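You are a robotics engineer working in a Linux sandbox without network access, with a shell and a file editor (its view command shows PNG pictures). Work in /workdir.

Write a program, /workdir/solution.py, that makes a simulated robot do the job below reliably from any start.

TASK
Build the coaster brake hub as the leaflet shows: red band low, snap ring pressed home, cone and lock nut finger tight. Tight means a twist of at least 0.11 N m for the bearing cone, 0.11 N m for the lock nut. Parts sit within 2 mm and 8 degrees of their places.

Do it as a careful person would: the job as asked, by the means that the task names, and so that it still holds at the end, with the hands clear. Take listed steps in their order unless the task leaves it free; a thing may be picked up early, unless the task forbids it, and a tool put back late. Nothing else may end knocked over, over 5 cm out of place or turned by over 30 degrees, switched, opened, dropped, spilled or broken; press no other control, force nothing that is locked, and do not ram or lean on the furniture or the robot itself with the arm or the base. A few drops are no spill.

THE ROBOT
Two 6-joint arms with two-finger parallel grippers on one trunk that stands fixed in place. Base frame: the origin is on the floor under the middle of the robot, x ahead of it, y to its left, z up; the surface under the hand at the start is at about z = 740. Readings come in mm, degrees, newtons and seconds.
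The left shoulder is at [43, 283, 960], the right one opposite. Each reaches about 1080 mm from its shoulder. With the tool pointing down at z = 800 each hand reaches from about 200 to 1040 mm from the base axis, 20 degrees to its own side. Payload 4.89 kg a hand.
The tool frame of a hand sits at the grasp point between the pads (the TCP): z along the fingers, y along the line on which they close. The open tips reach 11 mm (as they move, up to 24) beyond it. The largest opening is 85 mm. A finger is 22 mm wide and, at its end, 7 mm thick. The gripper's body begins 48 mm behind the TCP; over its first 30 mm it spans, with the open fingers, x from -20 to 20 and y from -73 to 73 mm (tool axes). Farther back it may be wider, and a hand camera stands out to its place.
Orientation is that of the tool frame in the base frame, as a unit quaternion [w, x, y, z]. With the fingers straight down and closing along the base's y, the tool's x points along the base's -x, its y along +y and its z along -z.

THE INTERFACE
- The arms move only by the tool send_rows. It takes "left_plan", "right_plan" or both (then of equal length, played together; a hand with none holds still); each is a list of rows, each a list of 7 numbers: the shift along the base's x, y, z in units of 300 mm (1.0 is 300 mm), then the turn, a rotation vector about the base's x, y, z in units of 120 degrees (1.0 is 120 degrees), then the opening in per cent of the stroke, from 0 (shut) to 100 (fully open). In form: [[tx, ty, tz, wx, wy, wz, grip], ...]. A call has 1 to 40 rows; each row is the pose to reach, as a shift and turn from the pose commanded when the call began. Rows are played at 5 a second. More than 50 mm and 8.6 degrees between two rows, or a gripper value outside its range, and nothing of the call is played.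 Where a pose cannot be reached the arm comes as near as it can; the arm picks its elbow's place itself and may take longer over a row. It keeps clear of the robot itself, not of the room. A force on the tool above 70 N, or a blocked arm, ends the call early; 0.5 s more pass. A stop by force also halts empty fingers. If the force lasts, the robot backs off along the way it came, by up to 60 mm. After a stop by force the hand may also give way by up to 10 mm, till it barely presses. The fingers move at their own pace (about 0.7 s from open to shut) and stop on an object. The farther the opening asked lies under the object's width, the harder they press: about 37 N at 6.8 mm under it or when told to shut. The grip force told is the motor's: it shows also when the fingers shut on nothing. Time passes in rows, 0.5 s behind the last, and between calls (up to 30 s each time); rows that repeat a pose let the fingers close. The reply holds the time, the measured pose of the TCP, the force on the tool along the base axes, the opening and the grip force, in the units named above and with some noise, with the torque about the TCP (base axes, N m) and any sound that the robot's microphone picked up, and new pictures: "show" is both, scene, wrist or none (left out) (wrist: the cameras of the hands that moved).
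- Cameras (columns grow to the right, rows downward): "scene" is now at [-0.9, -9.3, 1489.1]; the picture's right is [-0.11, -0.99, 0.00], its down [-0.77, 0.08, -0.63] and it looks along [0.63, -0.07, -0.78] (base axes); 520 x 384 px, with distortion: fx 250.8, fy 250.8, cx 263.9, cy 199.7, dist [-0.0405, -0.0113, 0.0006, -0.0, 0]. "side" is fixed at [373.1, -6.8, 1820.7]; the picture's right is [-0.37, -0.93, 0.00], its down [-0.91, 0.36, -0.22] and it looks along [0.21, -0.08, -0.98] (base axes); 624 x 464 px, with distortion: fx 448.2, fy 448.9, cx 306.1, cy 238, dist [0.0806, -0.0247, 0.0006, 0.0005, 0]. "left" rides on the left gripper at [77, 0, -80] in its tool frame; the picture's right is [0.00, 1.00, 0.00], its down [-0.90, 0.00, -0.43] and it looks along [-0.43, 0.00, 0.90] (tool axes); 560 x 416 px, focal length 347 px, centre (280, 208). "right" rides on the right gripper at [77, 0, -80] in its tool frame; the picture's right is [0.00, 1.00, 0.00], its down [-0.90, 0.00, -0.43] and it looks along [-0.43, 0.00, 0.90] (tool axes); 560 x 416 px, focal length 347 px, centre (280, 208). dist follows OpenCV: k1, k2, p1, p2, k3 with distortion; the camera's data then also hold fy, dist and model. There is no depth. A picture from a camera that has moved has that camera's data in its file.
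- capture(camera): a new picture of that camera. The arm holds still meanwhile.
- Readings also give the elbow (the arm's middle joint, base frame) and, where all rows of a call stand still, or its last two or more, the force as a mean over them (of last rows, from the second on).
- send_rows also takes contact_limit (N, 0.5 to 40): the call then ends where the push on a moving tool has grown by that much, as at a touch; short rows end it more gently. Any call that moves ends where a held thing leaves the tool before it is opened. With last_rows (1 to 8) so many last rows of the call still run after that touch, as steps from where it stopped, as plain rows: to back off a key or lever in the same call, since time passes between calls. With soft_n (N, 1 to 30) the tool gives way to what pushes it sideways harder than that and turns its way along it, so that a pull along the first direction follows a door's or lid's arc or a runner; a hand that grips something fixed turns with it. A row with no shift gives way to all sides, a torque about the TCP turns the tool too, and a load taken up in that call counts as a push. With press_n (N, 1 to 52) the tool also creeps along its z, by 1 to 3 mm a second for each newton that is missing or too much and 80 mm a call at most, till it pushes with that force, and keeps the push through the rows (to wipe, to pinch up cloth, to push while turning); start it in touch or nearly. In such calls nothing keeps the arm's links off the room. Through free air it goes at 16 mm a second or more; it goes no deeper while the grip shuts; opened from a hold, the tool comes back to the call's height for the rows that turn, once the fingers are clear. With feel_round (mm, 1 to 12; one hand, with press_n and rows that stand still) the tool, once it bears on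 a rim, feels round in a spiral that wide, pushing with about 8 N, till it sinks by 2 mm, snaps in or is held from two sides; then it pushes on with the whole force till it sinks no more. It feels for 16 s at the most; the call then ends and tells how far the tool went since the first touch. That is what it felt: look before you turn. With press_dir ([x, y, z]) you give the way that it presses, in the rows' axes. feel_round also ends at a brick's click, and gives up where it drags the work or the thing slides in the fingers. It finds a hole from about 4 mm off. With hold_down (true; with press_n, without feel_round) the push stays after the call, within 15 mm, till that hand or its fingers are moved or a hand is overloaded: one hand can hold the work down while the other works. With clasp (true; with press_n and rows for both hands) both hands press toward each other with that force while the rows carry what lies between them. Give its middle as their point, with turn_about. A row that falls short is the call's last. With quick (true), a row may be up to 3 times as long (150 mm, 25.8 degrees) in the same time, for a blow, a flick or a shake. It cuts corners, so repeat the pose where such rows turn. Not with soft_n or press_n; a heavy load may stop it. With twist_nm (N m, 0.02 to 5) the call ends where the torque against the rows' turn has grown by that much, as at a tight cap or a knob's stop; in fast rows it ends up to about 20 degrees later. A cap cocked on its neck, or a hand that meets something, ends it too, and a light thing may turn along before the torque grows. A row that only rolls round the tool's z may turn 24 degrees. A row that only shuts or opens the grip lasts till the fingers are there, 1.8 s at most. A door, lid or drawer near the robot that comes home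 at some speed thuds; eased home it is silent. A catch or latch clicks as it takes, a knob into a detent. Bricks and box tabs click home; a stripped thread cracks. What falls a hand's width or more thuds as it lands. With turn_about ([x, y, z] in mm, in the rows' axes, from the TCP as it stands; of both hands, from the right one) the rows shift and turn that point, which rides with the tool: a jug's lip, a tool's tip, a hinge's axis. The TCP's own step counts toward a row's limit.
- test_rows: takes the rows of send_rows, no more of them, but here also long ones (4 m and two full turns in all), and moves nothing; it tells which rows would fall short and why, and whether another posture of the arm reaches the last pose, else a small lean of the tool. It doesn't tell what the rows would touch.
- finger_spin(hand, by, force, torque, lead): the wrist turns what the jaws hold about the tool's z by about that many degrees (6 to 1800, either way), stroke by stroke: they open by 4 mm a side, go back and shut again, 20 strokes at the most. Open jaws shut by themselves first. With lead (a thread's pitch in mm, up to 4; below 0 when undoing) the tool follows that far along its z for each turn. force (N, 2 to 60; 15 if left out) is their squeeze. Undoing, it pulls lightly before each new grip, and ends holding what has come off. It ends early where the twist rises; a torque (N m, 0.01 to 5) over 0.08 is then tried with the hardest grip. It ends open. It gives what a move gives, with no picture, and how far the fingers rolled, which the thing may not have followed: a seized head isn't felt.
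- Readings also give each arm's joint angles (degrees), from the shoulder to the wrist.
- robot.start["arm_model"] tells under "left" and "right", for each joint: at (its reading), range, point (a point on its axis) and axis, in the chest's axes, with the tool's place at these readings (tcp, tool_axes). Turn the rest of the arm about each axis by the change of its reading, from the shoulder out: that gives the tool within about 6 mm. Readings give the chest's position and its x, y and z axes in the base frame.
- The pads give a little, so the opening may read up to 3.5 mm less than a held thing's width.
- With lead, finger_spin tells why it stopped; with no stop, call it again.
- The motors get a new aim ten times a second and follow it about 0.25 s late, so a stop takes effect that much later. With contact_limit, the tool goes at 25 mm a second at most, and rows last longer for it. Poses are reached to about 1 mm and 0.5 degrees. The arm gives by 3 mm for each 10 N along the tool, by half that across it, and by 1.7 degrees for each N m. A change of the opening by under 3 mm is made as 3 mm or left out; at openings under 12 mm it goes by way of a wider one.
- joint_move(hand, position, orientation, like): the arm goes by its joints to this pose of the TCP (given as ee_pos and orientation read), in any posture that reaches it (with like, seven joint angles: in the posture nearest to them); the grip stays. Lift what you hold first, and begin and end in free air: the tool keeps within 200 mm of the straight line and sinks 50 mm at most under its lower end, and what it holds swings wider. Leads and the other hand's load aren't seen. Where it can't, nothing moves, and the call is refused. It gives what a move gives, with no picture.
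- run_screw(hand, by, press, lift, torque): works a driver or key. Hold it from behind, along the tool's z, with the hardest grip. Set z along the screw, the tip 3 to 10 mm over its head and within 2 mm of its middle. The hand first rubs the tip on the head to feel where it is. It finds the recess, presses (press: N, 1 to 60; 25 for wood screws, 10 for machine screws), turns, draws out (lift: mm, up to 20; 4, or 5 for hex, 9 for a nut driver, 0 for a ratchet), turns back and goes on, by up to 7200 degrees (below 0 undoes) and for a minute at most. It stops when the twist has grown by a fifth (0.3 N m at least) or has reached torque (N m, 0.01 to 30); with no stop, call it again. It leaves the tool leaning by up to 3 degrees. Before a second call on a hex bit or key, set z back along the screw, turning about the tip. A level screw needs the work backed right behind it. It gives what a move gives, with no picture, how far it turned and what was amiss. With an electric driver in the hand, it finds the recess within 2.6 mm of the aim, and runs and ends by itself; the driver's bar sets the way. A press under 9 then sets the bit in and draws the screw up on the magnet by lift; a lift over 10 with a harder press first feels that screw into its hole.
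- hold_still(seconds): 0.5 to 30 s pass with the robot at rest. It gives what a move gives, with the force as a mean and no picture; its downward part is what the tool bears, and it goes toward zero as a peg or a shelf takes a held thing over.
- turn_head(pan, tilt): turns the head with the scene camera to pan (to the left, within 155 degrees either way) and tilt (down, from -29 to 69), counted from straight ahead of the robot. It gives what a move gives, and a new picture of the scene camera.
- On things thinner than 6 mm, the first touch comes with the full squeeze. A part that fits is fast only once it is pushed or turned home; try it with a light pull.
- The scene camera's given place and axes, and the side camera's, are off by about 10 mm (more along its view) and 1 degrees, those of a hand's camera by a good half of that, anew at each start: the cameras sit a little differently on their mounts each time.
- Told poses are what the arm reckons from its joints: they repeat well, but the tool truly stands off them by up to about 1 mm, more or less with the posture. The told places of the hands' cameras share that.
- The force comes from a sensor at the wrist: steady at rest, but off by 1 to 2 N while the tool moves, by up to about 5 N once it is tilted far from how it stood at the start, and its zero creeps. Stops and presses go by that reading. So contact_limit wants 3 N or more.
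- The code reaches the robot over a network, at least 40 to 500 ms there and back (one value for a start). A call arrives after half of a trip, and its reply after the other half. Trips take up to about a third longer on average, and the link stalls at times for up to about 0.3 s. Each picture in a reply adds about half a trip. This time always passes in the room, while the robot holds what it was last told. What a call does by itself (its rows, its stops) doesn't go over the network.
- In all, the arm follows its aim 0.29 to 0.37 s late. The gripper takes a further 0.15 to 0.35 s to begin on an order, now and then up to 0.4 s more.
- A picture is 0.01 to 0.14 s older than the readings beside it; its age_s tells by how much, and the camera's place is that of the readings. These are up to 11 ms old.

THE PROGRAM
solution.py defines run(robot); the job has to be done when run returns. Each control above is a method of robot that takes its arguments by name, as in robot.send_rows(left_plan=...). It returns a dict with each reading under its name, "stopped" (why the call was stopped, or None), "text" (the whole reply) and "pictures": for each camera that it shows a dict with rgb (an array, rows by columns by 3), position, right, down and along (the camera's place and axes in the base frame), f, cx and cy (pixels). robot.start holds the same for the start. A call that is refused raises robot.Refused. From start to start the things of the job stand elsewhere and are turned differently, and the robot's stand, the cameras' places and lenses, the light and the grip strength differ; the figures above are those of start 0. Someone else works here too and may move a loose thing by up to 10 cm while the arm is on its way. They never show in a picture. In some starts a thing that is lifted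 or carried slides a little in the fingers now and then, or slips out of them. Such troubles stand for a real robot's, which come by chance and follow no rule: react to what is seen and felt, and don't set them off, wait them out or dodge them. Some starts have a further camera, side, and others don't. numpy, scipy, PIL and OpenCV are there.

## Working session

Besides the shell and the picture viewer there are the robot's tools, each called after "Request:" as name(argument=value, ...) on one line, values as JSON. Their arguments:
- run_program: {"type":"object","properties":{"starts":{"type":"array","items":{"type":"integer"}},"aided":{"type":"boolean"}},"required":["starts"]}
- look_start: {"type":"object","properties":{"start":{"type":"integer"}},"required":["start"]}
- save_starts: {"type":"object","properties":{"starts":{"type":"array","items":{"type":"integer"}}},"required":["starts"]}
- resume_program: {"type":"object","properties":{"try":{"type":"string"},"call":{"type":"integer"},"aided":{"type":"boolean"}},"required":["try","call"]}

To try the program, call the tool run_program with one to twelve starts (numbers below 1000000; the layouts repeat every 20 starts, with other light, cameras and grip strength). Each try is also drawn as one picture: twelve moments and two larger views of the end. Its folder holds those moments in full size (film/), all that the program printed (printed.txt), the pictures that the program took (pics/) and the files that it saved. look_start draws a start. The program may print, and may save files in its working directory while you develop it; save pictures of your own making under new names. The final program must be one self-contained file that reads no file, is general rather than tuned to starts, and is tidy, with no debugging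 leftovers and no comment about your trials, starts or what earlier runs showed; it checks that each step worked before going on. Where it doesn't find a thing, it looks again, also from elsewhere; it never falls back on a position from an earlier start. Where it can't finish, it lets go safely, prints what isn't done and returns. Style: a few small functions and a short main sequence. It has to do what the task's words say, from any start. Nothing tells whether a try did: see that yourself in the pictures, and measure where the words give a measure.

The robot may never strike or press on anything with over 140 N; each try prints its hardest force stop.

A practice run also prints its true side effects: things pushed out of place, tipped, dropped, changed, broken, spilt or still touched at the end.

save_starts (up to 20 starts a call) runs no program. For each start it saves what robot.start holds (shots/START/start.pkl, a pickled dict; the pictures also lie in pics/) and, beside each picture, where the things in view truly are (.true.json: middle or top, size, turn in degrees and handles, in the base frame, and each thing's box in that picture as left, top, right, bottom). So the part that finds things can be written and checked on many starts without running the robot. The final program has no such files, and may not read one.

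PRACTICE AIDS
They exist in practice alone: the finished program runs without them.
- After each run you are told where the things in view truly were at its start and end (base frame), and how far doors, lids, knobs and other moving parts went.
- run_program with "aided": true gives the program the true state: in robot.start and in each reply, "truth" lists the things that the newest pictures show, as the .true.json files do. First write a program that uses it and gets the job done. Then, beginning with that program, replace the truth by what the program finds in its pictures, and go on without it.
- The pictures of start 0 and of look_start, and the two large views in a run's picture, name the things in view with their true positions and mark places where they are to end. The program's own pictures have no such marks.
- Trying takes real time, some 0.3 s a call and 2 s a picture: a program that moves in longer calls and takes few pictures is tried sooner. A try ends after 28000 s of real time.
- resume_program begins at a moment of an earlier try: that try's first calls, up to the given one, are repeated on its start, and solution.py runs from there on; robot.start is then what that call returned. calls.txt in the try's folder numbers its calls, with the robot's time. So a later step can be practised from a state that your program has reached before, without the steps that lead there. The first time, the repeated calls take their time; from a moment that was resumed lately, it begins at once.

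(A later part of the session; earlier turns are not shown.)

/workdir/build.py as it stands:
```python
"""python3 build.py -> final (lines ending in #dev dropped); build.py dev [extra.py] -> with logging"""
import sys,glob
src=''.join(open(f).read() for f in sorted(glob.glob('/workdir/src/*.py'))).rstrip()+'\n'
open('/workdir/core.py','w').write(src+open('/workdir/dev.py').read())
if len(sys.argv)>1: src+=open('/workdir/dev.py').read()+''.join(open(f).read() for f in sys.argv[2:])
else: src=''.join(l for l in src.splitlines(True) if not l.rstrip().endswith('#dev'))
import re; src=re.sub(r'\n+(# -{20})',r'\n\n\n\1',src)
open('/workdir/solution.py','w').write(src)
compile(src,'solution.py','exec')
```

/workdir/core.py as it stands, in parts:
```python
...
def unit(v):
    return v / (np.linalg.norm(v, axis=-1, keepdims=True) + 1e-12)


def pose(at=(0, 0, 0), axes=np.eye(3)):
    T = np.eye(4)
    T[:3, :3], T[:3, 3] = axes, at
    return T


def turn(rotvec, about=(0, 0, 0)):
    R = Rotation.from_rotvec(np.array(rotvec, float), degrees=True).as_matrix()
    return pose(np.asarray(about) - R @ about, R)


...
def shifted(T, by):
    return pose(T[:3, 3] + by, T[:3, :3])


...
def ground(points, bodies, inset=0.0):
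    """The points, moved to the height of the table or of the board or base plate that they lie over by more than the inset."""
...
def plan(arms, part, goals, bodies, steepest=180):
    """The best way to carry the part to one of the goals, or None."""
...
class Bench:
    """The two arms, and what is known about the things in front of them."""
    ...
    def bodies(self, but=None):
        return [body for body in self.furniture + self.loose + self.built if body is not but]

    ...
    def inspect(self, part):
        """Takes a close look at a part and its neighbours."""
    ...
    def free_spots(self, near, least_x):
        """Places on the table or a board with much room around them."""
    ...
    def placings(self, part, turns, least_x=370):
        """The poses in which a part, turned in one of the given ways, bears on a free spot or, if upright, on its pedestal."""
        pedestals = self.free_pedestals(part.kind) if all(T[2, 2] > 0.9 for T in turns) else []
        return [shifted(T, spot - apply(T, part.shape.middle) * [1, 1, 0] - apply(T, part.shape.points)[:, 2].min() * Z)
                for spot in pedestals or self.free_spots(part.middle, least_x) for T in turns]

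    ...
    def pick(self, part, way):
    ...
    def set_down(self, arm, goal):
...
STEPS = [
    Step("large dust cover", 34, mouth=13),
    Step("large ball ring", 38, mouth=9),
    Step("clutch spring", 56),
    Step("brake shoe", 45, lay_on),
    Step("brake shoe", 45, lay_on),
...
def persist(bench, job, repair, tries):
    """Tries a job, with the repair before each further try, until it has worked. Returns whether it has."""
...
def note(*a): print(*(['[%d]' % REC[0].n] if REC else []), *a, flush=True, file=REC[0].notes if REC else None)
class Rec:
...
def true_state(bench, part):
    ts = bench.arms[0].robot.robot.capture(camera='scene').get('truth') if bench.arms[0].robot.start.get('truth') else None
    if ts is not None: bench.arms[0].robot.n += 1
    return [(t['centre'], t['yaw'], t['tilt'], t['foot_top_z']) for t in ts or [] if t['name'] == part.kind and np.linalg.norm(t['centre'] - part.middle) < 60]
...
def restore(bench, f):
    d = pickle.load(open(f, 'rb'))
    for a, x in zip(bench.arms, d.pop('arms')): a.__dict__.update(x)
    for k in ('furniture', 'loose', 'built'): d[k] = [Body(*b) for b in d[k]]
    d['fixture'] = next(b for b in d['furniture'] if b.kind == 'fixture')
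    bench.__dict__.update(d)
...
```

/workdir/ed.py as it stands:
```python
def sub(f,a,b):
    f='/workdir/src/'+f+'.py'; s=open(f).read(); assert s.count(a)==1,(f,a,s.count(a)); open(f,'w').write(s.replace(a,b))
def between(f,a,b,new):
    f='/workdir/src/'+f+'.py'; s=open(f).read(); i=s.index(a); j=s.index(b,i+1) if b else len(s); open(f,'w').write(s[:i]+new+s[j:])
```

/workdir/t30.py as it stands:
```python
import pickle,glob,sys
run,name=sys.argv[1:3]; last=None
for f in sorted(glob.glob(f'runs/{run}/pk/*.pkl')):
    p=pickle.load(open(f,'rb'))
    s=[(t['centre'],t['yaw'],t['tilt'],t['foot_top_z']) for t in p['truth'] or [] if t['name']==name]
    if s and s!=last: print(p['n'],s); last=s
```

```bash
cd /workdir; cp final_063.py solution.py; for s in 12 14; do r=runs/066_start$s; echo == $r; grep -E "DROPPED|HARNESS|JOB|RESULT|TROUBLE|found|inspect|plan |grip |closer|drag|way out" $r/notes.txt | awk '/DROPPED/{print;d++;next} d>=9{print}' | cut -c1-190; done
```

```text
== runs/066_start12
[79] DROPPED large dust cover lean 23 [620.18   2.78 972.7 ] [([626.0, 44.0, 742.0], 0)]
[96] DROPPED large ball ring lean 19 [607.98   8.28 979.7 ] [([602.0, 65.0, 746.0], 172), ([805.0, 243.0, 765.0], 0)]
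[113] DROPPED small dust cover lean 12 [620.68   6.38 974.2 ] [([669.0, 195.0, 753.0], 0)]
[129] DROPPED hub sprocket lean 0 [638.48  -1.82 971.5 ] [([650.0, -13.0, 746.0], 172)]
[145] DROPPED snap ring lean 10 [605.18   8.48 975.4 ] [([620.0, 74.0, 749.0], 161)]
[161] DROPPED small ball ring lean 20 [629.88   6.58 978.2 ] [([687.0, 157.0, 754.0], 0)]
[178] DROPPED large ball ring lean 11 [638.98  -3.12 977.9 ] [([601.0, 66.0, 746.0], 172), ([677.0, 57.0, 743.0], 0)]
[196] DROPPED bearing cone lean 24 [ 598.48 -130.57  983.9 ] [([598.0, -240.0, 757.0], 0)]
[213] DROPPED lock nut lean 6 [ 593.68 -129.77  982.6 ] [([637.0, -304.0, 756.0], 0)]
[264]   found hub sprocket 1.15 [650.12 -13.98 746.12] tilt 8
[264]   found large dust cover 1.31 [625.67  42.5  742.  ] tilt 0
[264]   found small dust cover 1.48 [669.69 194.77 753.5 ] tilt 0
[264]   found snap ring 0.98 [620.01  73.15 748.04] tilt 18
[264]   found large ball ring 1.34 [677.65  55.58 743.  ] tilt 0
[264]   found large ball ring 1.25 [601.54  65.94 747.  ] tilt 0
[264]   found bearing cone 1.45 [ 597.81 -240.48  757.5 ] tilt 0
[264]   found lock nut 1.27 [ 635.72 -304.25  756.  ] tilt 0
[264]   found small ball ring 1.35 [687.95 156.13 754.5 ] tilt 0
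[264] JOB large dust cover t=501
[270]   inspect 1.64 [626.84  42.91 742.  ] [1.16 0.41 0.  ] tilt 0.0 yaw -1 ['1.60/0', '1.40/3', '1.39/4', '1.27/8']
[270]   drag right [616.9   32.66 768.33] tilt 0 yaw 30 [25.  0.  0.]
[276]   dragged [25.   0.  -0.3] None
[283]   inspect 1.35 [650.85  43.22 742.  ] [-0.99  0.31  0.  ] tilt 0.0 yaw -2 ['1.31/0', '1.20/0', '1.17/8', '1.12/13']
[283] TROUBLE the snap ring is no longer where it was
[330]   found snap ring 0.98 [644.46  74.34 748.51] tilt 16
[330]   found large ball ring 1.34 [694.74  58.96 743.  ] tilt 0
[330]   found large ball ring 1.23 [625.83  66.28 743.  ] tilt 0
[330] JOB large dust cover t=667
[335]   inspect 1.54 [650.86  43.22 742.  ] [ 0.01 -0.    0.  ] tilt 0.0 yaw -1 ['1.50/0', '1.37/0', '1.34/6', '1.32/8']
[335] TROUBLE the large dust cover can be neither gripped nor moved
[381]   found large dust cover 1.47 [650.71  42.62 742.  ] tilt 0
[381] JOB large dust cover t=776
[386]   inspect 1.56 [650.71  43.18 742.  ] [0.   0.56 0.  ] tilt 0.0 yaw -1 ['1.52/0', '1.36/0', '1.33/5', '1.32/7']
[386] TROUBLE the large dust cover can be neither gripped nor moved
[387] RESULT large dust cover False [([651.0, 44.0, 742.0], 0)]
[387] JOB large ball ring t=793
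[391]   inspect 1.31 [694.4   59.87 743.  ] [-0.34  0.91  0.  ] tilt 0.0 yaw 1 ['1.27/0', '1.11/3', '1.10/3', '1.07/6']
[391]   plan right pitch 0 width 40 held [ 0.    0.   24.55] yaws 31 45 tilts 0 0 [600.31 -60.66 846.5 ]
[399]   grip 39.9 [-0.03  0.25 -0.25] [-1.1   0.33  0.83]
[402] TROUBLE the right arm finds no clear way
[405] TROUBLE the right arm finds no clear way
[408] TROUBLE the right arm finds no clear way
[409] RESULT large ball ring False [([625.0, 67.0, 746.0], 172), ([694.0, 60.0, 798.0], 0)]
[409] JOB small dust cover t=842
[414]   inspect 1.47 [669.61 194.69 753.5 ] [-0.07 -0.08  0.  ] tilt 0.0 yaw -6 ['1.43/0', '1.37/0', '1.31/4', '1.26/5']
[414]   plan left pitch 0 width 48 held [ 0.   0.  21.3] yaws -51 60 tilts 0 0 [600.31 -60.66 853.  ]
[421]   grip 48.6 [0.18 0.15 0.  ] [0.03 0.14 2.2 ]
[432] RESULT small dust cover True [([718.0, 327.0, 763.0], 0)]
[432] JOB hub sprocket t=885
[438]   inspect 1.15 [649.55 -13.94 746.12] [-0.57  0.04  0.  ] tilt 7.5 yaw -49 ['1.15/7', '1.06/7', '1.03/7', '1.02/0']
[438]   plan right pitch 0 width 61 held [ 0.    0.   17.55] yaws 3 -11 tilts 8 0 [600.31 -60.66 856.3 ]
[445]   grip 53.6 [-0.67 -0.24 -0.53] [-0.8   0.2   2.47]
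[445] TROUBLE the hub sprocket is not between the fingers
[496]   found large dust cover 1.47 [651.32  47.37 742.  ] tilt 0
[496]   found large ball ring 0.72 [648.47 -12.94 746.6 ] tilt 0
[496] JOB hub sprocket t=998
[506]   inspect 0.86 [649.26  -8.86 747.5 ] [0.06 4.92 1.38] tilt 0.0 yaw 3 ['0.74/11', '0.72/11', '0.70/0', '0.69/7']
[506]   plan left pitch 0 width 61 held [ 0.    0.   17.55] yaws 4 79 tilts 0 0 [600.31 -60.66 856.3 ]
[514]   grip 53.2 [-0.58 -0.34 -0.25] [-0.08 -0.24  1.71]
[514] TROUBLE the hub sprocket is not between the fingers
[561]   found large ball ring 1.10 [651.65  -4.56 746.6 ] tilt 0
[561] JOB hub sprocket t=1141
[571]   inspect 1.04 [648.    -4.72 745.51] [-1.45  4.32 -1.99] tilt 7.6 yaw 56 ['1.04/7', '1.04/0', '1.04/0', '1.04/0']
[571]   plan right pitch 14 width 61 held [ 0.36  0.   17.5 ] yaws 30 30 tilts 7 14 [600.31 -60.66 856.3 ]
[578]   grip 61.2 [ 0.2  -0.09 -0.44] [-0.65  0.39  0.03]
[578]   way out [6.93 4.   0.  ]
[590] RESULT hub sprocket True []
[590] JOB snap ring t=1226
[603]   inspect 1.07 [643.34  80.85 748.67] [-1.11  6.51  0.16] tilt 18.8 yaw 45 ['1.00/0', '1.00/15', '0.95/0', '0.95/26']
[603] TROUBLE the large ball ring is no longer where it was
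[649]   found large ball ring 0.95 [399.43   2.39 743.  ] tilt 0
[649] JOB snap ring t=1326
[654]   inspect 1.29 [643.32  80.89 748.67] [-0.02  0.04  0.  ] tilt 18.8 yaw 45 ['1.14/18', '1.11/18', '1.09/0', '1.03/0']
[654]   drag left [625.99  71.96 780.87] tilt 0 yaw -0 [ 61.08 -22.23   0.  ]
[659]   dragged [ 60.9 -22.   -2.8] None
[665]   inspect 1.29 [706.08  61.4  748.67] [1.85 2.51 0.  ] tilt 18.8 yaw 33 ['1.16/19', '1.11/18', '1.11/19', '1.09/25']
[665] TROUBLE the large ball ring is no longer where it was
[713]   found large dust cover 1.33 [703.7   36.04 742.  ] tilt 0
[713]   found large ball ring 1.24 [687.05  48.31 747.  ] tilt 0
[713] JOB snap ring t=1464
[718]   inspect 1.32 [706.09  61.21 748.67] [ 0.01 -0.19  0.  ] tilt 18.8 yaw 30 ['1.18/19', '1.15/19', '1.13/18', '1.11/25']
[718]   plan left pitch 0 width 42 held [-7.5   0.   21.76] yaws 37 -150 tilts 19 0 [600.31 -60.66 861.8 ]
[725]   grip 42.6 [ 0.74  0.07 -0.12] [ 0.08 -0.08 -0.65]
[736] RESULT snap ring True []
[736] JOB small ball ring t=1514
[740]   inspect 1.45 [687.79 156.24 754.5 ] [-0.16  0.11  0.  ] tilt 0.0 yaw -1 ['1.41/0', '1.33/3', '1.26/6', '1.25/4']
[740]   plan right pitch 0 width 23 held [ 0.    0.   24.18] yaws 29 -30 tilts 0 0 [600.31 -60.66 863.4 ]
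[748]   grip 22.8 [-0.39 -0.24  0.12] [-0.98  0.45 -0.4 ]
[751] TROUBLE the right arm finds no clear way
[754] TROUBLE the right arm finds no clear way
[757] TROUBLE the right arm finds no clear way
[758] RESULT small ball ring False []
[758] JOB large ball ring t=1553
[762]   inspect 1.15 [400.47   2.82 743.  ] [1.04 0.43 0.  ] tilt 0.0 yaw 0 ['1.09/0', '1.07/4', '0.95/10', '0.92/10']
[762] TROUBLE the large ball ring can be neither gripped nor moved
[823]   found large ball ring 0.86 [399.5    2.41 743.  ] tilt 0
[830]   closer 1.19 [399.5    2.41 743.  ] [400.65   2.35 743.  ]
[830] JOB large ball ring t=1730
[835]   inspect 1.34 [687.49  48.19 747.  ] [ 0.44 -0.12  0.  ] tilt 0.0 yaw -1 ['1.25/0', '1.15/0', '1.12/10', '1.10/8']
[835]   plan right pitch 0 width 40 held [ 0.    0.   23.55] yaws 59 15 tilts 0 0 [600.31 -60.66 846.5 ]
[843]   grip 39.9 [ 0.34 -0.18 -0.35] [-0.51  0.69 -0.69]
[855] RESULT large ball ring True []
[855] JOB bearing cone t=1783
[860]   inspect 1.46 [ 597.28 -240.37  757.5 ] [-0.53  0.12  0.  ] tilt 0.0 yaw -0 ['1.42/0', '1.07/5', '1.07/5', '1.04/13']
[860]   plan right pitch 0 width 24 held [ 0.    0.   28.12] yaws 30 75 tilts 0 0 [600.31 -60.66 872.  ]
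[867]   grip 24.7 [ 0.15  0.36 -0.02] [ 0.41  0.48 -0.69]
[878] RESULT bearing cone True []
[878] JOB lock nut t=1824
[883]   inspect 1.37 [ 635.7 -303.7  756. ] [-0.02  0.55  0.  ] tilt 0.0 yaw 11 ['1.33/0', '1.30/0', '1.29/0', '1.18/0']
[883]   plan right pitch 0 width 19 held [ 0.    0.   27.37] yaws 11 -60 tilts 0 0 [600.31 -60.66 885.  ]
[890]   grip 18.6 [ 0.26 -0.64 -0.17] [ 0.18  0.64 -0.55]
[901] RESULT lock nut True []
== runs/066_start14
[79] DROPPED large dust cover lean 7 [626.24  14.86 973.1 ] [([613.0, 42.0, 742.0], 0)]
[95] DROPPED large ball ring lean 21 [636.44   9.46 979.  ] [([611.0, 55.0, 747.0], 180), ([728.0, 212.0, 765.0], 0)]
[111] DROPPED small dust cover lean 21 [658.84  10.76 974.5 ] [([662.0, 82.0, 748.0], 15)]
[128] DROPPED hub sprocket lean 9 [641.64  10.46 971.6 ] [([697.0, 27.0, 745.0], 6)]
[145] DROPPED snap ring lean 18 [645.04  11.06 976.5 ] [([651.0, 70.0, 748.0], 14)]
[162] DROPPED small ball ring lean 27 [653.14  11.46 978.2 ] [([656.0, 73.0, 742.0], 180)]
[179] DROPPED large ball ring lean 30 [669.44   8.76 978.5 ] [([614.0, 73.0, 746.0], 172), ([678.0, 61.0, 748.0], 172)]
[198] DROPPED bearing cone lean 15 [ 691.41 -115.69  983.2 ] [([760.0, -207.0, 745.0], 0)]
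[217] DROPPED lock nut lean 6 [ 634.51 -126.89  981.8 ] [([610.0, -234.0, 756.0], 0)]
[270]   found hub sprocket 1.14 [700.53  26.48 745.15] tilt 6
[270]   found large dust cover 1.41 [612.37  43.6  742.  ] tilt 0
[270]   found small dust cover 1.08 [660.17  79.09 741.5 ] tilt 0
[270]   found snap ring 0.71 [651.17  77.22 749.34] tilt 15
[270]   found large ball ring 1.14 [613.76  73.3  747.  ] tilt 0
[270]   found large ball ring 1.12 [676.89  61.89 749.66] tilt 0
[270]   found bearing cone 1.66 [ 759.89 -205.63  745.5 ] tilt 0
[270]   found lock nut 1.55 [ 609.89 -232.5   756.  ] tilt 0
[270]   found small ball ring 1.36 [655.06  74.78 742.5 ] tilt 0
[270] JOB large dust cover t=523
[275]   inspect 1.54 [611.83  43.41 742.  ] [-0.54 -0.18  0.  ] tilt 0.0 yaw -1 ['1.50/0', '1.27/6', '1.26/7', '1.12/0']
[275]   plan left pitch -28 width 52 held [-8.67  0.   21.26] yaws 104 45 tilts 28 28 [650.31 -58.94 774.  ]
[283]   grip 51.3 [-0.44  0.04  0.36] [-1.25  1.33  2.91]
[283]   way out [-11.   -19.05   0.  ]
[296] RESULT large dust cover True [([538.0, 214.0, 764.0], 0)]
[296] JOB large ball ring t=606
[300]   inspect 1.35 [678.92  63.07 749.66] [2.03 1.18 0.  ] tilt 0.0 yaw -1 ['1.15/0', '1.11/4', '1.03/12', '1.02/0']
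[300] TROUBLE the large ball ring is no longer where it was
[346]   found snap ring 0.81 [653.27  80.27 746.27] tilt 6
[346]   found large ball ring 1.31 [603.45  45.14 743.  ] tilt 0
[346] JOB large ball ring t=689
[351]   inspect 1.30 [603.94  45.21 743.  ] [0.5  0.07 0.  ] tilt 0.0 yaw -0 ['1.26/0', '1.11/3', '1.06/4', '1.03/8']
[351]   plan right pitch 0 width 40 held [ 0.    0.   24.55] yaws 30 45 tilts 0 0 [650.31 -58.94 846.5 ]
[359]   grip 39.9 [ 0.49 -0.21 -0.15] [ 0.13 -1.02  0.91]
[370] RESULT large ball ring True [([580.0, 294.0, 765.0], 0), ([679.0, 62.0, 749.0], 176)]
[370] JOB small dust cover t=752
[375]   inspect 1.37 [660.8   79.49 741.5 ] [0.63 0.4  0.  ] tilt 0.0 yaw 0 ['1.33/0', '1.09/8', '1.08/10', '0.93/16']
[375]   drag left [635.85  88.36 768.71] tilt 28 yaw -60 [-61.08 -22.23   0.  ]
[380]   dragged [-61.3 -22.3  -4.4] None
[386]   inspect 0.08 [609.24  67.34 764.  ] [ 9.75 10.15 22.5 ] tilt 90.0 yaw -132 ['0.08/0', '0.04/0', '0.00/89', '0.00/89']
[386] TROUBLE the small dust cover is no longer where it was
[438]   found small dust cover 1.29 [655.    79.28 741.5 ] tilt 0
[438]   found snap ring 0.96 [641.    80.33 744.75] tilt 0
[438]   found large ball ring 1.20 [666.74  70.61 749.5 ] tilt 0
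[438] JOB small dust cover t=884
[444]   inspect 1.56 [655.32  79.45 741.5 ] [0.32 0.18 0.  ] tilt 0.0 yaw 0 ['1.52/0', '1.30/7', '1.26/7', '1.26/8']
[444] TROUBLE the small dust cover can be neither gripped nor moved
[489]   found small dust cover 1.54 [654.93  79.41 741.5 ] tilt 0
[489] JOB small dust cover t=1024
[495]   inspect 1.57 [655.17  79.47 741.5 ] [0.24 0.06 0.  ] tilt 0.0 yaw -1 ['1.52/0', '1.34/5', '1.32/7', '1.30/7']
[495] TROUBLE the small dust cover can be neither gripped nor moved
[496] RESULT small dust cover False [([655.0, 78.0, 741.0], 0)]
[496] JOB hub sprocket t=1041
[501]   inspect 1.48 [700.57  27.02 745.15] [0.05 0.54 0.  ] tilt 5.6 yaw 11 ['1.47/5', '1.39/5', '1.38/4', '1.37/5']
[501]   drag left [677.86  13.12 773.22] tilt 0 yaw -0 [25.  0.  0.]
[507]   dragged [25.1 -0.4 -5.2] None
[515]   inspect 1.43 [713.71  26.61 741.5 ] [-11.99   0.03  -3.65] tilt 0.0 yaw 12 ['1.42/0', '1.37/0', '1.36/0', '1.03/0']
[515]   plan right pitch 0 width 61 held [ 0.    0.   18.55] yaws 12 -6 tilts 0 0 [650.31 -58.94 856.3 ]
[522]   grip 62.1 [0.48 0.23 0.05] [0.18 0.01 2.24]
[533] RESULT hub sprocket True [([622.0, 171.0, 765.0], 0)]
[533] JOB snap ring t=1161
[546]   inspect 1.03 [642.02  80.44 744.75] [1.02 0.11 0.  ] tilt 0.0 yaw 3 ['0.87/0', '0.81/12', '0.79/15', '0.78/12']
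[546]   plan right pitch 0 width 42 held [-7.5   0.   22.76] yaws 3 -30 tilts 0 0 [650.31 -58.94 861.8 ]
[554]   grip 42.3 [0.08 0.17 1.24] [ 0.45 -0.31  1.03]
[554]   way out [-19.05  11.     0.  ]
[558] TROUBLE the right arm finds no clear way
[561] TROUBLE the right arm finds no clear way
[564] TROUBLE the right arm finds no clear way
[565] RESULT snap ring False [([622.0, 91.0, 802.0], 7)]
[565] JOB small ball ring t=1226
[578]   inspect 0.87 [656.81  73.25 751.18] [ 1.74 -1.53  8.68] tilt 105.5 yaw -19 ['0.82/89', '0.80/89', '0.78/89', '0.76/71']
[578] TROUBLE the large ball ring is no longer where it was
[583] TROUBLE the right arm finds no clear way
[588] TROUBLE the right arm finds no clear way
[589] RESULT small ball ring False [([647.0, 80.0, 742.0], 180)]
[589] JOB large ball ring t=1270
[589] TROUBLE no large ball ring is to be seen
[594] TROUBLE the right arm finds no clear way
[597] TROUBLE the right arm finds no clear way
[598] RESULT large ball ring False [([580.0, 294.0, 765.0], 0), ([642.0, 77.0, 748.0], 176)]
[598] JOB bearing cone t=1282
[604]   inspect 1.64 [ 760.01 -205.75  745.5 ] [ 0.12 -0.12  0.  ] tilt 0.0 yaw 0 ['1.60/0', '1.54/0', '1.35/4', '1.34/4']
[604]   plan right pitch 0 width 24 held [ 0.    0.   28.12] yaws 75 75 tilts 0 0 [650.31 -58.94 872.  ]
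[611]   grip 42.3 [-0.04 -0.01  0.68] [ 0.65 -0.61  4.06]
[611] TROUBLE the bearing cone is not between the fingers
[613]   way out [-2.   -3.46  0.  ]
[615] TROUBLE the right arm finds no clear way
[618] TROUBLE the right arm finds no clear way
[619] RESULT bearing cone False [([760.0, -207.0, 745.0], 0)]
[619] JOB lock nut t=1319
[623]   inspect 1.59 [ 610.01 -232.34  756.  ] [0.12 0.16 0.  ] tilt 0.0 yaw 26 ['1.57/0', '1.57/0', '1.55/0', '1.54/0']
[623]   plan right pitch 0 width 19 held [ 4.    0.   27.37] yaws 26 -15 tilts 0 0 [650.31 -58.94 885.  ]
[630]   grip 42.3 [-0.17  0.4   1.03] [ 0.25 -0.86  2.19]
[630] TROUBLE the lock nut is not between the fingers
[632]   way out [-6.93 -4.    0.  ]
[634] TROUBLE the right arm finds no clear way
[636]   way out [4. 0. 0.]
[638] TROUBLE the right arm finds no clear way
[639] RESULT lock nut False [([610.0, -234.0, 756.0], 0)]
```

```bash
cd /workdir && python3 - <<'E'
from ed import *
sub('g_bench','for spot in pedestals or self.free_spots(part.middle, least_x) for T in turns]','for spot in pedestals + self.free_spots(part.middle, least_x) for T in turns]')
E
for s in 0 5 11 15; do r=runs/066_start$s; echo == $r; grep -E "DROPPED|HARNESS|RESULT|TROUBLE|found|closer|drag " $r/notes.txt | awk '/DROPPED/{print;d++;next} d>=9{print} /HARNESS/{d++;print}' | sed -E 's/lean [0-9]+ \[[^]]*\]//; s/\.0//g' | cut -c1-130; done
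```

```text
== runs/066_start0
[80] DROPPED large dust cover  []
[98] DROPPED large ball ring  []
[115] DROPPED small dust cover  []
[133] DROPPED hub sprocket  []
[151] DROPPED snap ring  []
[168] DROPPED small ball ring  []
[186] DROPPED large ball ring  []
[203] DROPPED bearing cone  []
[220] DROPPED lock nut  []
[272]   found hub sprocket 1.33 [636.57   3.26 748.64] tilt 14
[272]   found large dust cover 1.52 [473.98 -39.57 742.  ] tilt 0
[272]   found small dust cover 1.41 [546.88  62.87 753.5 ] tilt 0
[272]   found snap ring 0.87 [526.11 -159 747.28] tilt 15
[272]   found brake shoe 1.60 [ 795.69 -306.87  753.  ] tilt 0
[272]   found large ball ring 1.37 [6471  84.69 755.  ] tilt 0
[272]   found large ball ring 1.10 [5248  11.43 751.57] tilt 29
[272]   found bearing cone 1.69 [ 768.77 -298.75  745.5 ] tilt 0
[272]   found lock nut 1.51 [ 497.5 -381.7  756. ] tilt 0
[272]   found small ball ring 19 [566.98  78.12 754.5 ] tilt 0
[272]   found clutch spring 1.22 [436.15  -2.65 747.  ] tilt 0
[297] RESULT large dust cover True []
[322] RESULT large ball ring True []
[349] RESULT small dust cover True []
[353] TROUBLE the small ball ring is no longer where it was
[401]   found snap ring 0.86 [528.14 -15.43 741.75] tilt 0
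[401]   found small ball ring 1.29 [561.8   63.96 754.5 ] tilt 0
[423] RESULT hub sprocket True []
[423] TROUBLE no snap ring is to be seen
[470]   found snap ring 0.92 [526.41 -16.19 741.75] tilt 0
[498] RESULT snap ring True []
[522] RESULT small ball ring True []
[567] RESULT large ball ring True []
[591] RESULT bearing cone True []
[615] RESULT lock nut True []
== runs/066_start5
[79] DROPPED large dust cover  [([602, 108, 742], 0)]
[96] DROPPED large ball ring  [([515, 132, 743], 0), ([722, 306, 765], 0)]
[112] DROPPED small dust cover  [([603, 274, 753], 0)]
[128] DROPPED hub sprocket  [([631, 113, 745], 6)]
[144] DROPPED snap ring  [([579, 93, 745], 172)]
[160] DROPPED small ball ring  [([607, 176, 761], 37)]
[177] DROPPED large ball ring  [([515, 132, 743], 0), ([595, 68, 748], 13)]
[195] DROPPED bearing cone  [([451, -42, 745], 0)]
[212] DROPPED lock nut  [([528, -268, 756], 0)]
[265]   found hub sprocket 0.98 [632.13 113.19 741.5 ] tilt 0
[265]   found large dust cover 18 [602.15 1081 742.  ] tilt 0
[265]   found small dust cover 1.41 [603.85 2749 753.5 ] tilt 0
[265]   found snap ring 0.96 [579.16  93.19 745.75] tilt 0
[265]   found large ball ring 1.33 [515.79 131.36 743.  ] tilt 0
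[265]   found large ball ring 1.13 [595.69  66.84 747.91] tilt 16
[265]   found bearing cone 1.50 [451.6  -41.57 745.5 ] tilt 0
[265]   found lock nut 1.48 [ 528.33 -267.52  756.  ] tilt 0
[265]   found small ball ring 15 [607.68 175.73 760.99] tilt 30
[289] RESULT large dust cover True [([394, 81, 742], 0)]
[294] TROUBLE the hub sprocket is no longer where it was
[343]   found hub sprocket 1.25 [416.86 101.88 741.5 ] tilt 0
[343]   found snap ring 1.19 [382.14  54.5  741.75] tilt 0
[343]   found large ball ring 1.28 [603.18  606 743.  ] tilt 0
[366] RESULT large ball ring True [([721, 307, 765], 0), ([603, 60, 743], 0)]
[388] RESULT small dust cover True [([618, 368, 763], 0)]
[411] RESULT hub sprocket True [([676, 203, 765], 0)]
[436] RESULT snap ring True [([534, 342, 764], 178)]
[480] RESULT small ball ring True [([644, 287, 764], 0)]
[505] RESULT large ball ring True [([721, 307, 765], 0), ([559, 261, 765], 0)]
[528] RESULT bearing cone True [([435, -35, 745], 0)]
[550] RESULT lock nut True [([551, -425, 744], 0)]
== runs/066_start11
[80] DROPPED large dust cover  [([595, -42, 742], 0)]
[99] DROPPED large ball ring  [([528, 44, 755], 0), ([663, 163, 765], 0)]
[117] DROPPED small dust cover  [([579, 48, 753], 0)]
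[137] DROPPED hub sprocket  [([634, 53, 765], 0)]
[156] DROPPED snap ring  [([502, 96, 761], 22)]
[176] DROPPED small ball ring  [([586, -29, 746], 0)]
[194] DROPPED large ball ring  [([528, 45, 755], 0), ([634, -19, 743], 0)]
[213] DROPPED bearing cone  [([579, -306, 765], 90)]
[230] DROPPED lock nut  [([560, -337, 756], 0)]
[279]   found large dust cover 1.38 [593.83 -40.11 742.  ] tilt 0
[279]   found small dust cover 1.49 [579.45  50.14 753.5 ] tilt 0
[279]   found snap ring 0.93 [501.13  98.62 761.34] tilt 21
[279]   found large ball ring 1.36 [6347 -17.36 743.  ] tilt 0
[279]   found large ball ring 1.38 [527.81  46.1  755.  ] tilt 0
[279]   found bearing cone 1.46 [ 578.25 -303.82  763.97] tilt 90
[279]   found lock nut 1.43 [ 558.88 -335.23  756.  ] tilt 0
[279]   found small ball ring 1.11 [585.36 -27.11 746.5 ] tilt 0
[283]   drag right [584.41 -50.91 768.33] tilt 0 yaw 90 [65.  0.  0.]
[293] TROUBLE the large ball ring is no longer where it was
[344]   found large ball ring 1.34 [667.41   4.25 743.  ] tilt 0
[344]   found small ball ring 1.22 [650.74 -27.58 746.5 ] tilt 0
[360] TROUBLE the right arm was stopped: stopped in row 14 (right hand): the held thing left the tool; the commanded pose is now t
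[408]   found large dust cover 1.57 [ 493.22 -1554  742.  ] tilt 0
[408]   found small ball ring 1.28 [ 468.33 -200.71  742.5 ] tilt 0
[431] RESULT large dust cover True [([396, -153, 742], 180)]
[454] RESULT large ball ring True [([528, 45, 755], 0), ([663, 163, 765], 0)]
[481] RESULT small dust cover True [([550, 206, 763], 0)]
[506] RESULT hub sprocket True [([635, 53, 765], 0)]
[532] RESULT snap ring True [([471, 166, 764], 0)]
[556] RESULT small ball ring True [([588, 132, 764], 180)]
[580] RESULT large ball ring True [([509, 90, 765], 0), ([663, 163, 765], 0)]
[596] TROUBLE the right arm was stopped: stopped in row 8 (right hand): the held thing left the tool; the commanded pose is now th
[647]   found bearing cone 1.46 [ 581.75 -301.87  763.97] tilt 90
[708] RESULT bearing cone True [([395, 3, 745], 0)]
[731] RESULT lock nut True [([670, -270, 744], 0)]
== runs/066_start15
[79] DROPPED large dust cover  [([643, 45, 745], 7)]
[95] DROPPED large ball ring  [([640, 81, 752], 27), ([738, 234, 765], 0)]
[111] DROPPED small dust cover  [([680, 144, 768], 0)]
[127] DROPPED hub sprocket  [([689, 82, 768], 28)]
[143] DROPPED snap ring  [([645, 103, 760], 171)]
[159] DROPPED small ball ring  [([667, 176, 754], 0)]
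[176] DROPPED large ball ring  [([636, 77, 751], 23), ([744, 60, 747], 170)]
[192] DROPPED bearing cone  [([816, 21, 745], 180)]
[210] DROPPED lock nut  [([680, -248, 756], 0)]
[261]   found hub sprocket 1.19 [684.64  81.39 768.11] tilt 28
[261]   found large dust cover 1.38 [6409  30.75 742.  ] tilt 0
[261]   found small dust cover 1.39 [637.23 123.17 753.5 ] tilt 0
[261]   found snap ring 14 [644.42 103.22 761.69] tilt 11
[261]   found large ball ring 1.35 [744.57  59.65 746.6 ] tilt 0
[261]   found large ball ring 1.24 [636.25  76.5  750.26] tilt 20
[261]   found bearing cone 1.60 [816.59  20.13 745.5 ] tilt 0
[261]   found lock nut 1.50 [ 680.22 -248.55  756.  ] tilt 0
[261]   found small ball ring 1.39 [667.25 176.15 754.5 ] tilt 0
[275] TROUBLE the left arm was stopped: stopped in row 4 (left hand): the held thing left the tool; the commanded pose is now the 
[323]   found large dust cover 1.56 [6387  34.17 742.  ] tilt 0
[328]   drag left [629.27  23.39 768.33] tilt 0 yaw -30 [-42.29 -15.39   0.  ]
[358] RESULT large dust cover True [([551, -37, 742], 0)]
[383] RESULT large ball ring True [([635, 79, 751], 25), ([569, 208, 765], 180)]
[389]   drag left [6422 146.35 779.33] tilt 0 yaw -0 [-11.29  641   0.  ]
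[425] RESULT small dust cover True [([643, 308, 763], 180)]
[457] TROUBLE the hub sprocket is not between the fingers
[532] RESULT hub sprocket True [([434, -37, 741], 0)]
[557] RESULT snap ring True [([555, 292, 764], 180)]
[569] TROUBLE the fingers meet something beside the small ball ring
[640] RESULT small ball ring True [([658, 224, 764], 0)]
[667] RESULT large ball ring True [([738, 234, 765], 0), ([569, 208, 765], 180)]
[691] RESULT bearing cone True [([670, 471, 745], 180)]
[715] RESULT lock nut True [([551, -465, 744], 0)]
```

```bash
cd /workdir
ls runs/062_start96/st | tr '\n' ' '
cat > exp/flip.py <<'E'

def h_flip(bench, kind):
    part = next(p for p in bench.loose if p.kind == kind); bench.inspect(part)
    for tilt, up in ((118, 2), (110, 3), (104, 3)):
        turns = [turn(a * Z) @ turn(tilt * Y) @ turn(s * Z) for a in range(0, 360, 30) for s in range(0, 360, 30)]
        way = plan(bench.arms, part, [shifted(T, up * Z) for T in bench.placings(part, turns, 450)], bench.bodies(but=part))
        if way: break
    bench.pick(part, way); bench.set_down(way.arm, way.goal); part = bench.loose[-1]
    at = part.middle - 0.5 * part.shape.high[0] * unit(-part.T[:3, 2] * [1, 1, 0])
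    part.T = pose(ground(at, bench.furniture))
    note('FLIPPED', kind, tilt, true_state(bench, part))

def run(robot):
    import glob
    f = glob.glob('/workdir/runs/062_start96/st/11_*')[0]
    robot = Rec(robot); robot.n = int(f[-8:-4])
    bench = Bench(robot); restore(bench, f)
    for kind in ('snap ring', 'small ball ring', 'lock nut'):
        persist(bench, lambda b: h_flip(b, kind), free_hands, 1)
    going = True
    while going and len(bench.built) < len(STEPS):
        going = persist(bench, install, recover, 3)
    persist(bench, clear_hands, let_all_go, 3)
E
python3 build.py dev exp/flip.py
```

```text
00_0063.pkl 01_0088.pkl 02_0114.pkl 03_0140.pkl 04_0172.pkl 05_0242.pkl 06_0277.pkl 07_0335.pkl 08_0375.pkl 09_0405.pkl 10_0436.pkl 11_0484.pkl 12_0524.pkl 13_0558.pkl 14_0619.pkl 
```

Request:
resume_program(try="062_start96", call=484, aided=true)

```text
start 96: the program ran to its end; ended at 2183 s after 368 calls; force stops 0; side effects: none; picture: runs/067_start96/film.png
truly, at the start (base frame, mm): large dust cover middle [449.0, 279.0, 764.0], turned -104.0 degrees; large ball ring middle [471.0, 366.0, 765.0], turned -104.0 degrees; clutch spring middle [830.0, -275.0, 747.0], turned 9.0 degrees; brake shoe middle [518.0, 95.0, 753.0], turned -61.0 degrees; brake shoe middle [825.0, -133.0, 747.0], turned -77.0 degrees; clutch cone middle [610.0, 0.0, 758.0], turned -152.0 degrees; hub shell middle [786.0, 25.0, 775.0], turned 61.0 degrees; large ball ring middle [634.0, 320.0, 765.0], turned -104.0 degrees; driver middle [633.0, -259.0, 772.0], turned -147.0 degrees; small dust cover middle [579.0, 427.0, 763.0], turned -104.0 degrees; hub sprocket middle [541.0, 256.0, 765.0], turned -104.0 degrees; small ball ring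 middle [558.0, 344.0, 764.0], turned -104.0 degrees; snap ring middle [492.0, 449.0, 764.0], turned -104.0 degrees; bearing cone middle [491.0, -173.0, 745.0], turned 180.0 degrees; lock nut middle [574.0, -243.0, 762.0], turned -96.0 degrees; hub parts board middle [667.0, -187.0, 754.0], turned -96.0 degrees
truly, at the end (base frame, mm): large dust cover middle [600.0, 40.0, 776.0], turned -151.0 degrees; large ball ring middle [601.0, 40.0, 781.0], turned -163.0 degrees; clutch spring middle [600.0, 40.0, 803.0], turned 100.0 degrees; brake shoe middle [610.0, 41.0, 798.0], turned -87.0 degrees; brake shoe middle [591.0, 40.0, 798.0], turned 92.0 degrees; clutch cone middle [600.0, 40.0, 819.0], turned -123.0 degrees; hub shell middle [601.0, 40.0, 813.0], turned 49.0 degrees; large ball ring middle [601.0, 40.0, 847.0], turned -133.0 degrees; driver middle [601.0, 40.0, 844.0], turned -108.0 degrees; small dust cover middle [601.0, 40.0, 855.0], turned -114.0 degrees; hub sprocket middle [601.0, 40.0, 858.0], turned -109.0 degrees; small ball ring middle [600.0, 40.0, 863.0], turned -149.0 degrees; snap ring middle [601.0, 40.0, 861.0], turned -74.0 degrees; bearing cone middle [600.0, 40.0, 872.0], turned -162.0 degrees; lock nut middle [600.0, 39.0, 881.0], turned 160.0 degrees; ring board middle [550.0, 344.0, 753.0], turned -104.0 degrees
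Trouble: the lock nut is not between the fingers.
Trouble: the lock nut is not between the fingers.
Trouble: the lock nut is not between the fingers.
```

```bash
cd /workdir; cp final_063.py solution.py; r=runs/067_start96; grep -v -E "settle|   sink  " $r/notes.txt | cut -c1-260 | head -120; python3 t30.py 067_start96 'lock nut' | tail -12;  python3 t30.py 067_start96 'snap ring' | tail -4
```

```text
[489]   inspect 1.44 [490.55 448.55 763.75] [-0.86 -0.07  0.  ] tilt 0.0 yaw -104 ['1.25/0', '0.95/14', '0.93/15', '0.93/2']
[489]   plan left pitch -64 width 42 held [-1.8   0.   19.64] yaws 76 -60 tilts 64 54 [747.78  40.65 762.14]
[492]   hover [0.09 0.21 0.  ]
[496]   grip 42.4 [-0.1  -0.55 -0.03] [ 0.92  2.38 -3.5 ]
[500]   in hand 0.53 (slid 0.57) [-0.72 -0.01  1.17] [ 0.01 -0.13 -0.  ] width 42.4  [(array([-0.54,  0.63, -0.85]), 118)]
[506] FLIPPED snap ring 118 [([740.0, 56.0, 742.0], -60.0, 180, [740.0, 743.0])]
[510]   inspect 1.43 [558.04 343.69 764.5 ] [ 0.18 -0.46  0.  ] tilt 0.0 yaw -104 ['1.24/0', '0.96/30', '0.89/31', '0.88/1']
[510]   plan left pitch 52 width 23 held [ 1.97  0.   22.22] yaws -104 60 tilts 52 66 [745.9  313.09 753.53]
[513]   hover [-0.47 -1.19  0.  ]
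[517]   grip 22.9 [-0.22  0.44 -0.43] [ 0.29  1.37 -2.22]
[520]   in hand 0.63 (slid 0.63) [ 0.04 -0.02  0.08] [ 0.    0.09 -0.  ] width 22.9  [(array([-0.14,  0.79,  1.11]), 118)]
[526] FLIPPED small ball ring 118 [([752.0, 323.0, 742.0], -120.0, 180, [740.0, 745.0])]
[531]   inspect 1.63 [ 573.21 -242.92  762.  ] [-0.37  0.02  0.  ] tilt 0.0 yaw -67 ['1.63/0', '1.43/0', '1.42/0', '1.41/0']
[531]   plan right pitch 52 width 19 held [ 5.12  0.   24.87] yaws 113 -30 tilts 52 66 [ 549.02 -424.28  755.44]
[534]   hover [ 0.1  -0.12  0.  ]
[538]   grip 18.7 [-0.87  0.29 -0.75] [0.39 0.48 2.04]
[541]   in hand 0.79 (slid 0.94) [0.12 0.04 0.26] [-0.   -0.08  0.  ] width 18.7  [(array([0.21, 0.26, 0.84]), 118)]
[548] FLIPPED lock nut 118 []
[548] STEP 11 snap ring t=1172
[553]   inspect 1.21 [739.81  55.72 741.75] [-1.92  4.65  0.  ] tilt 0.0 yaw -1 ['1.02/5', '0.99/8', '0.86/13', '0.78/0']
[553]   plan left pitch 0 width 42 held [ 0.    0.   22.76] yaws -16 -30 tilts 0 0 [600.07  39.58 861.8 ]
[556]   hover [ 0.09 -0.2   0.  ]
[560]   grip 42.1 [-0.5   0.53 -0.26] [-0.21 -0.27  0.49]
[563]   in hand 0.44 (slid 0.57) [-0.64 -0.08 -0.03] [-0.04 -0.09 -0.  ] width 42.1  []
[585]    top 0.6
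[586]    press 15 [600.74  38.64 886.6 ] [-0.18 -0.37 13.68] 34.1 False
[587]    press 30 [601.04  38.74 885.3 ] [-3.    0.56 27.88] 34.3 True
[590] STEP 12 small ball ring t=1255
[595]   inspect 1.36 [751.84 322.69 742.5 ] [1.98 2.72 0.  ] tilt 0.0 yaw -1 ['1.33/0', '1.05/9', '1.04/10', '1.02/9']
[595]   plan left pitch 0 width 23 held [ 0.    0.   25.18] yaws -1 -30 tilts 0 0 [600.07  39.58 863.4 ]
[598]   hover [-0.31  0.11  0.  ]
[602]   grip 22.9 [ 0.11 -0.15  0.42] [-0.8  -0.87  0.78]
[605]   in hand 0.57 (slid 0.54) [ 0.28  0.36 -0.  ] [-0.01 -0.03 -0.  ] width 22.9  []
[621]    top -0.7
[624] STEP 13 bearing cone t=1321
[630]   inspect 1.72 [ 490.51 -173.45  745.5 ] [-0.38 -0.4   0.  ] tilt 0.0 yaw 1 ['1.68/0', '1.40/3', '1.39/4', '1.37/6']
[630]   plan right pitch 0 width 24 held [ 0.    0.   28.12] yaws 16 30 tilts 0 0 [600.07  39.58 872.  ]
[633]   hover [ 0.05 -0.    0.  ]
[637]   grip 24.7 [ 0.23 -0.25 -0.12] [-0.43  0.2   0.76]
[640]   in hand 0.56 (slid 0.58) [ 0.13 -0.04 -0.01] [-0.   -0.09  0.  ] width 24.7  []
[650]    spin [-0.08 -0.49 -2.72] 38.0 None ['fingers rolled: 900.0']
[654]    spin [-0.38 -0.29 -1.32] 37.7 the twist at the wrist rose to the torque asked for ['fingers rolled: 534.0']
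[662]    spin [ 0.32 -0.09  0.48] 36.9 the twist at the wrist rose to the torque asked for ['fingers rolled: 1.0']
[673]    sink : the force on the tool change 3.0 [-0.7  0.   1. ]
[673]    top -0.5
[676] STEP 14 lock nut t=1535
[681]   inspect 1.65 [ 560.69 -432.42  744.  ] [ 4.3  -3.77  0.  ] tilt 0.0 yaw 28 ['1.64/0', '1.38/3', '1.35/4', '1.27/0']
[681]   plan right pitch 0 width 19 held [ 0.    0.   27.37] yaws -32 30 tilts 0 0 [600.07  39.58 885.  ]
[684]   hover [-0.03  0.44  0.  ]
[688]   grip 18.7 [-0.34 -0.22  0.03] [-0.84  0.5   1.08]
[691]   in hand 0.87 (slid 0.87) [-0.06  0.01 -0.01] [ 0.01 -0.03  0.  ] width 18.7  [(array([0.08, 0.55, 0.21]), 180)]
[703]    spin [-0.38 -0.09  1.73] 29.1 None ['fingers rolled: 900.0']
[711]    spin [-0.38 -0.59 -0.27] 29.1 None ['fingers rolled: 900.0']
[716]    spin [ 0.12 -0.29  0.33] 29.1 None ['fingers rolled: 900.0']
[720]    spin [-0.08  0.51  5.53] 9.6 the grip shut on nothing ['fingers rolled: 870.0']
[720] TROUBLE the lock nut is not between the fingers
[777]   seated 0.80 [0.45 0.8  0.76 0.37 0.72] [ 0.29 -0.45 -0.22] [-0.11  0.1  25.81] [([600.0, 40.0, 881.0], 87.0, 180, [877.0, 885.0])]
[777]     through 0.12 [0.17 0.09]
[777]     net 0.74
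[777]   seat hub sprocket [6.4 0. ]
[777]   seat large dust cover [ 5.77 -0.  ]
[777]   seat small dust cover [4.41 0.  ]
[777]   seat large ball ring [5. 0.]
[777]   seat large ball ring [6.76 0.  ]
[777]   seat small ball ring [5.39 0.  ]
[777]   seat snap ring [3.   0.02]
[777]   seat lock nut [7. 0.]
[777] STEP 14 lock nut t=1954
[784]    spin [-0.33 -0.44  4.63] 9.1 the grip shut on nothing ['fingers rolled: 680.0']
[784] TROUBLE the lock nut is not between the fingers
[838]   seated 0.75 [0.75 0.55 0.41 0.67 0.47] [ 0.24 -0.   -0.02] [-0.29  0.03  3.08] [([600.0, 40.0, 881.0], 124.0, 180, [877.0, 885.0])]
[838]     through 0.10 [0.17 0.08]
[838]     net 0.70
[838]   seat hub sprocket [6.97 0.  ]
[838]   seat large dust cover [4.82 0.  ]
[838]   seat small dust cover [3.68 0.  ]
[838]   seat large ball ring [5. 0.]
[838]   seat large ball ring [6.21 0.  ]
[838]   seat small ball ring [4.43 0.  ]
[838]   seat snap ring [3.   0.02]
[838]   seat lock nut [6. 0.]
[838] STEP 14 lock nut t=2120
[846]    spin [ 0.47 -0.34  4.73] 9.1 the grip shut on nothing ['fingers rolled: 350.0']
[846] TROUBLE the lock nut is not between the fingers
487 [([574.0, -243.0, 762.0], -96.0, 0, [758.0, 766.0])]
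541 [([551.0, -425.0, 778.0], 20.0, 118, [764.0, 792.0])]
691 [([600.0, 41.0, 911.0], 60.0, 180, [907.0, 915.0])]
729 [([600.0, 40.0, 881.0], 87.0, 180, [877.0, 885.0])]
791 [([600.0, 40.0, 881.0], 124.0, 180, [877.0, 885.0])]
487 [([492.0, 449.0, 764.0], -104.0, 0, [762.0, 765.0])]
500 [([747.0, 42.0, 786.0], -60.0, 118, [767.0, 806.0])]
508 [([740.0, 56.0, 742.0], -60.0, 180, [740.0, 743.0])]
691 [([601.0, 40.0, 861.0], -74.0, 180, [860.0, 863.0])]
```

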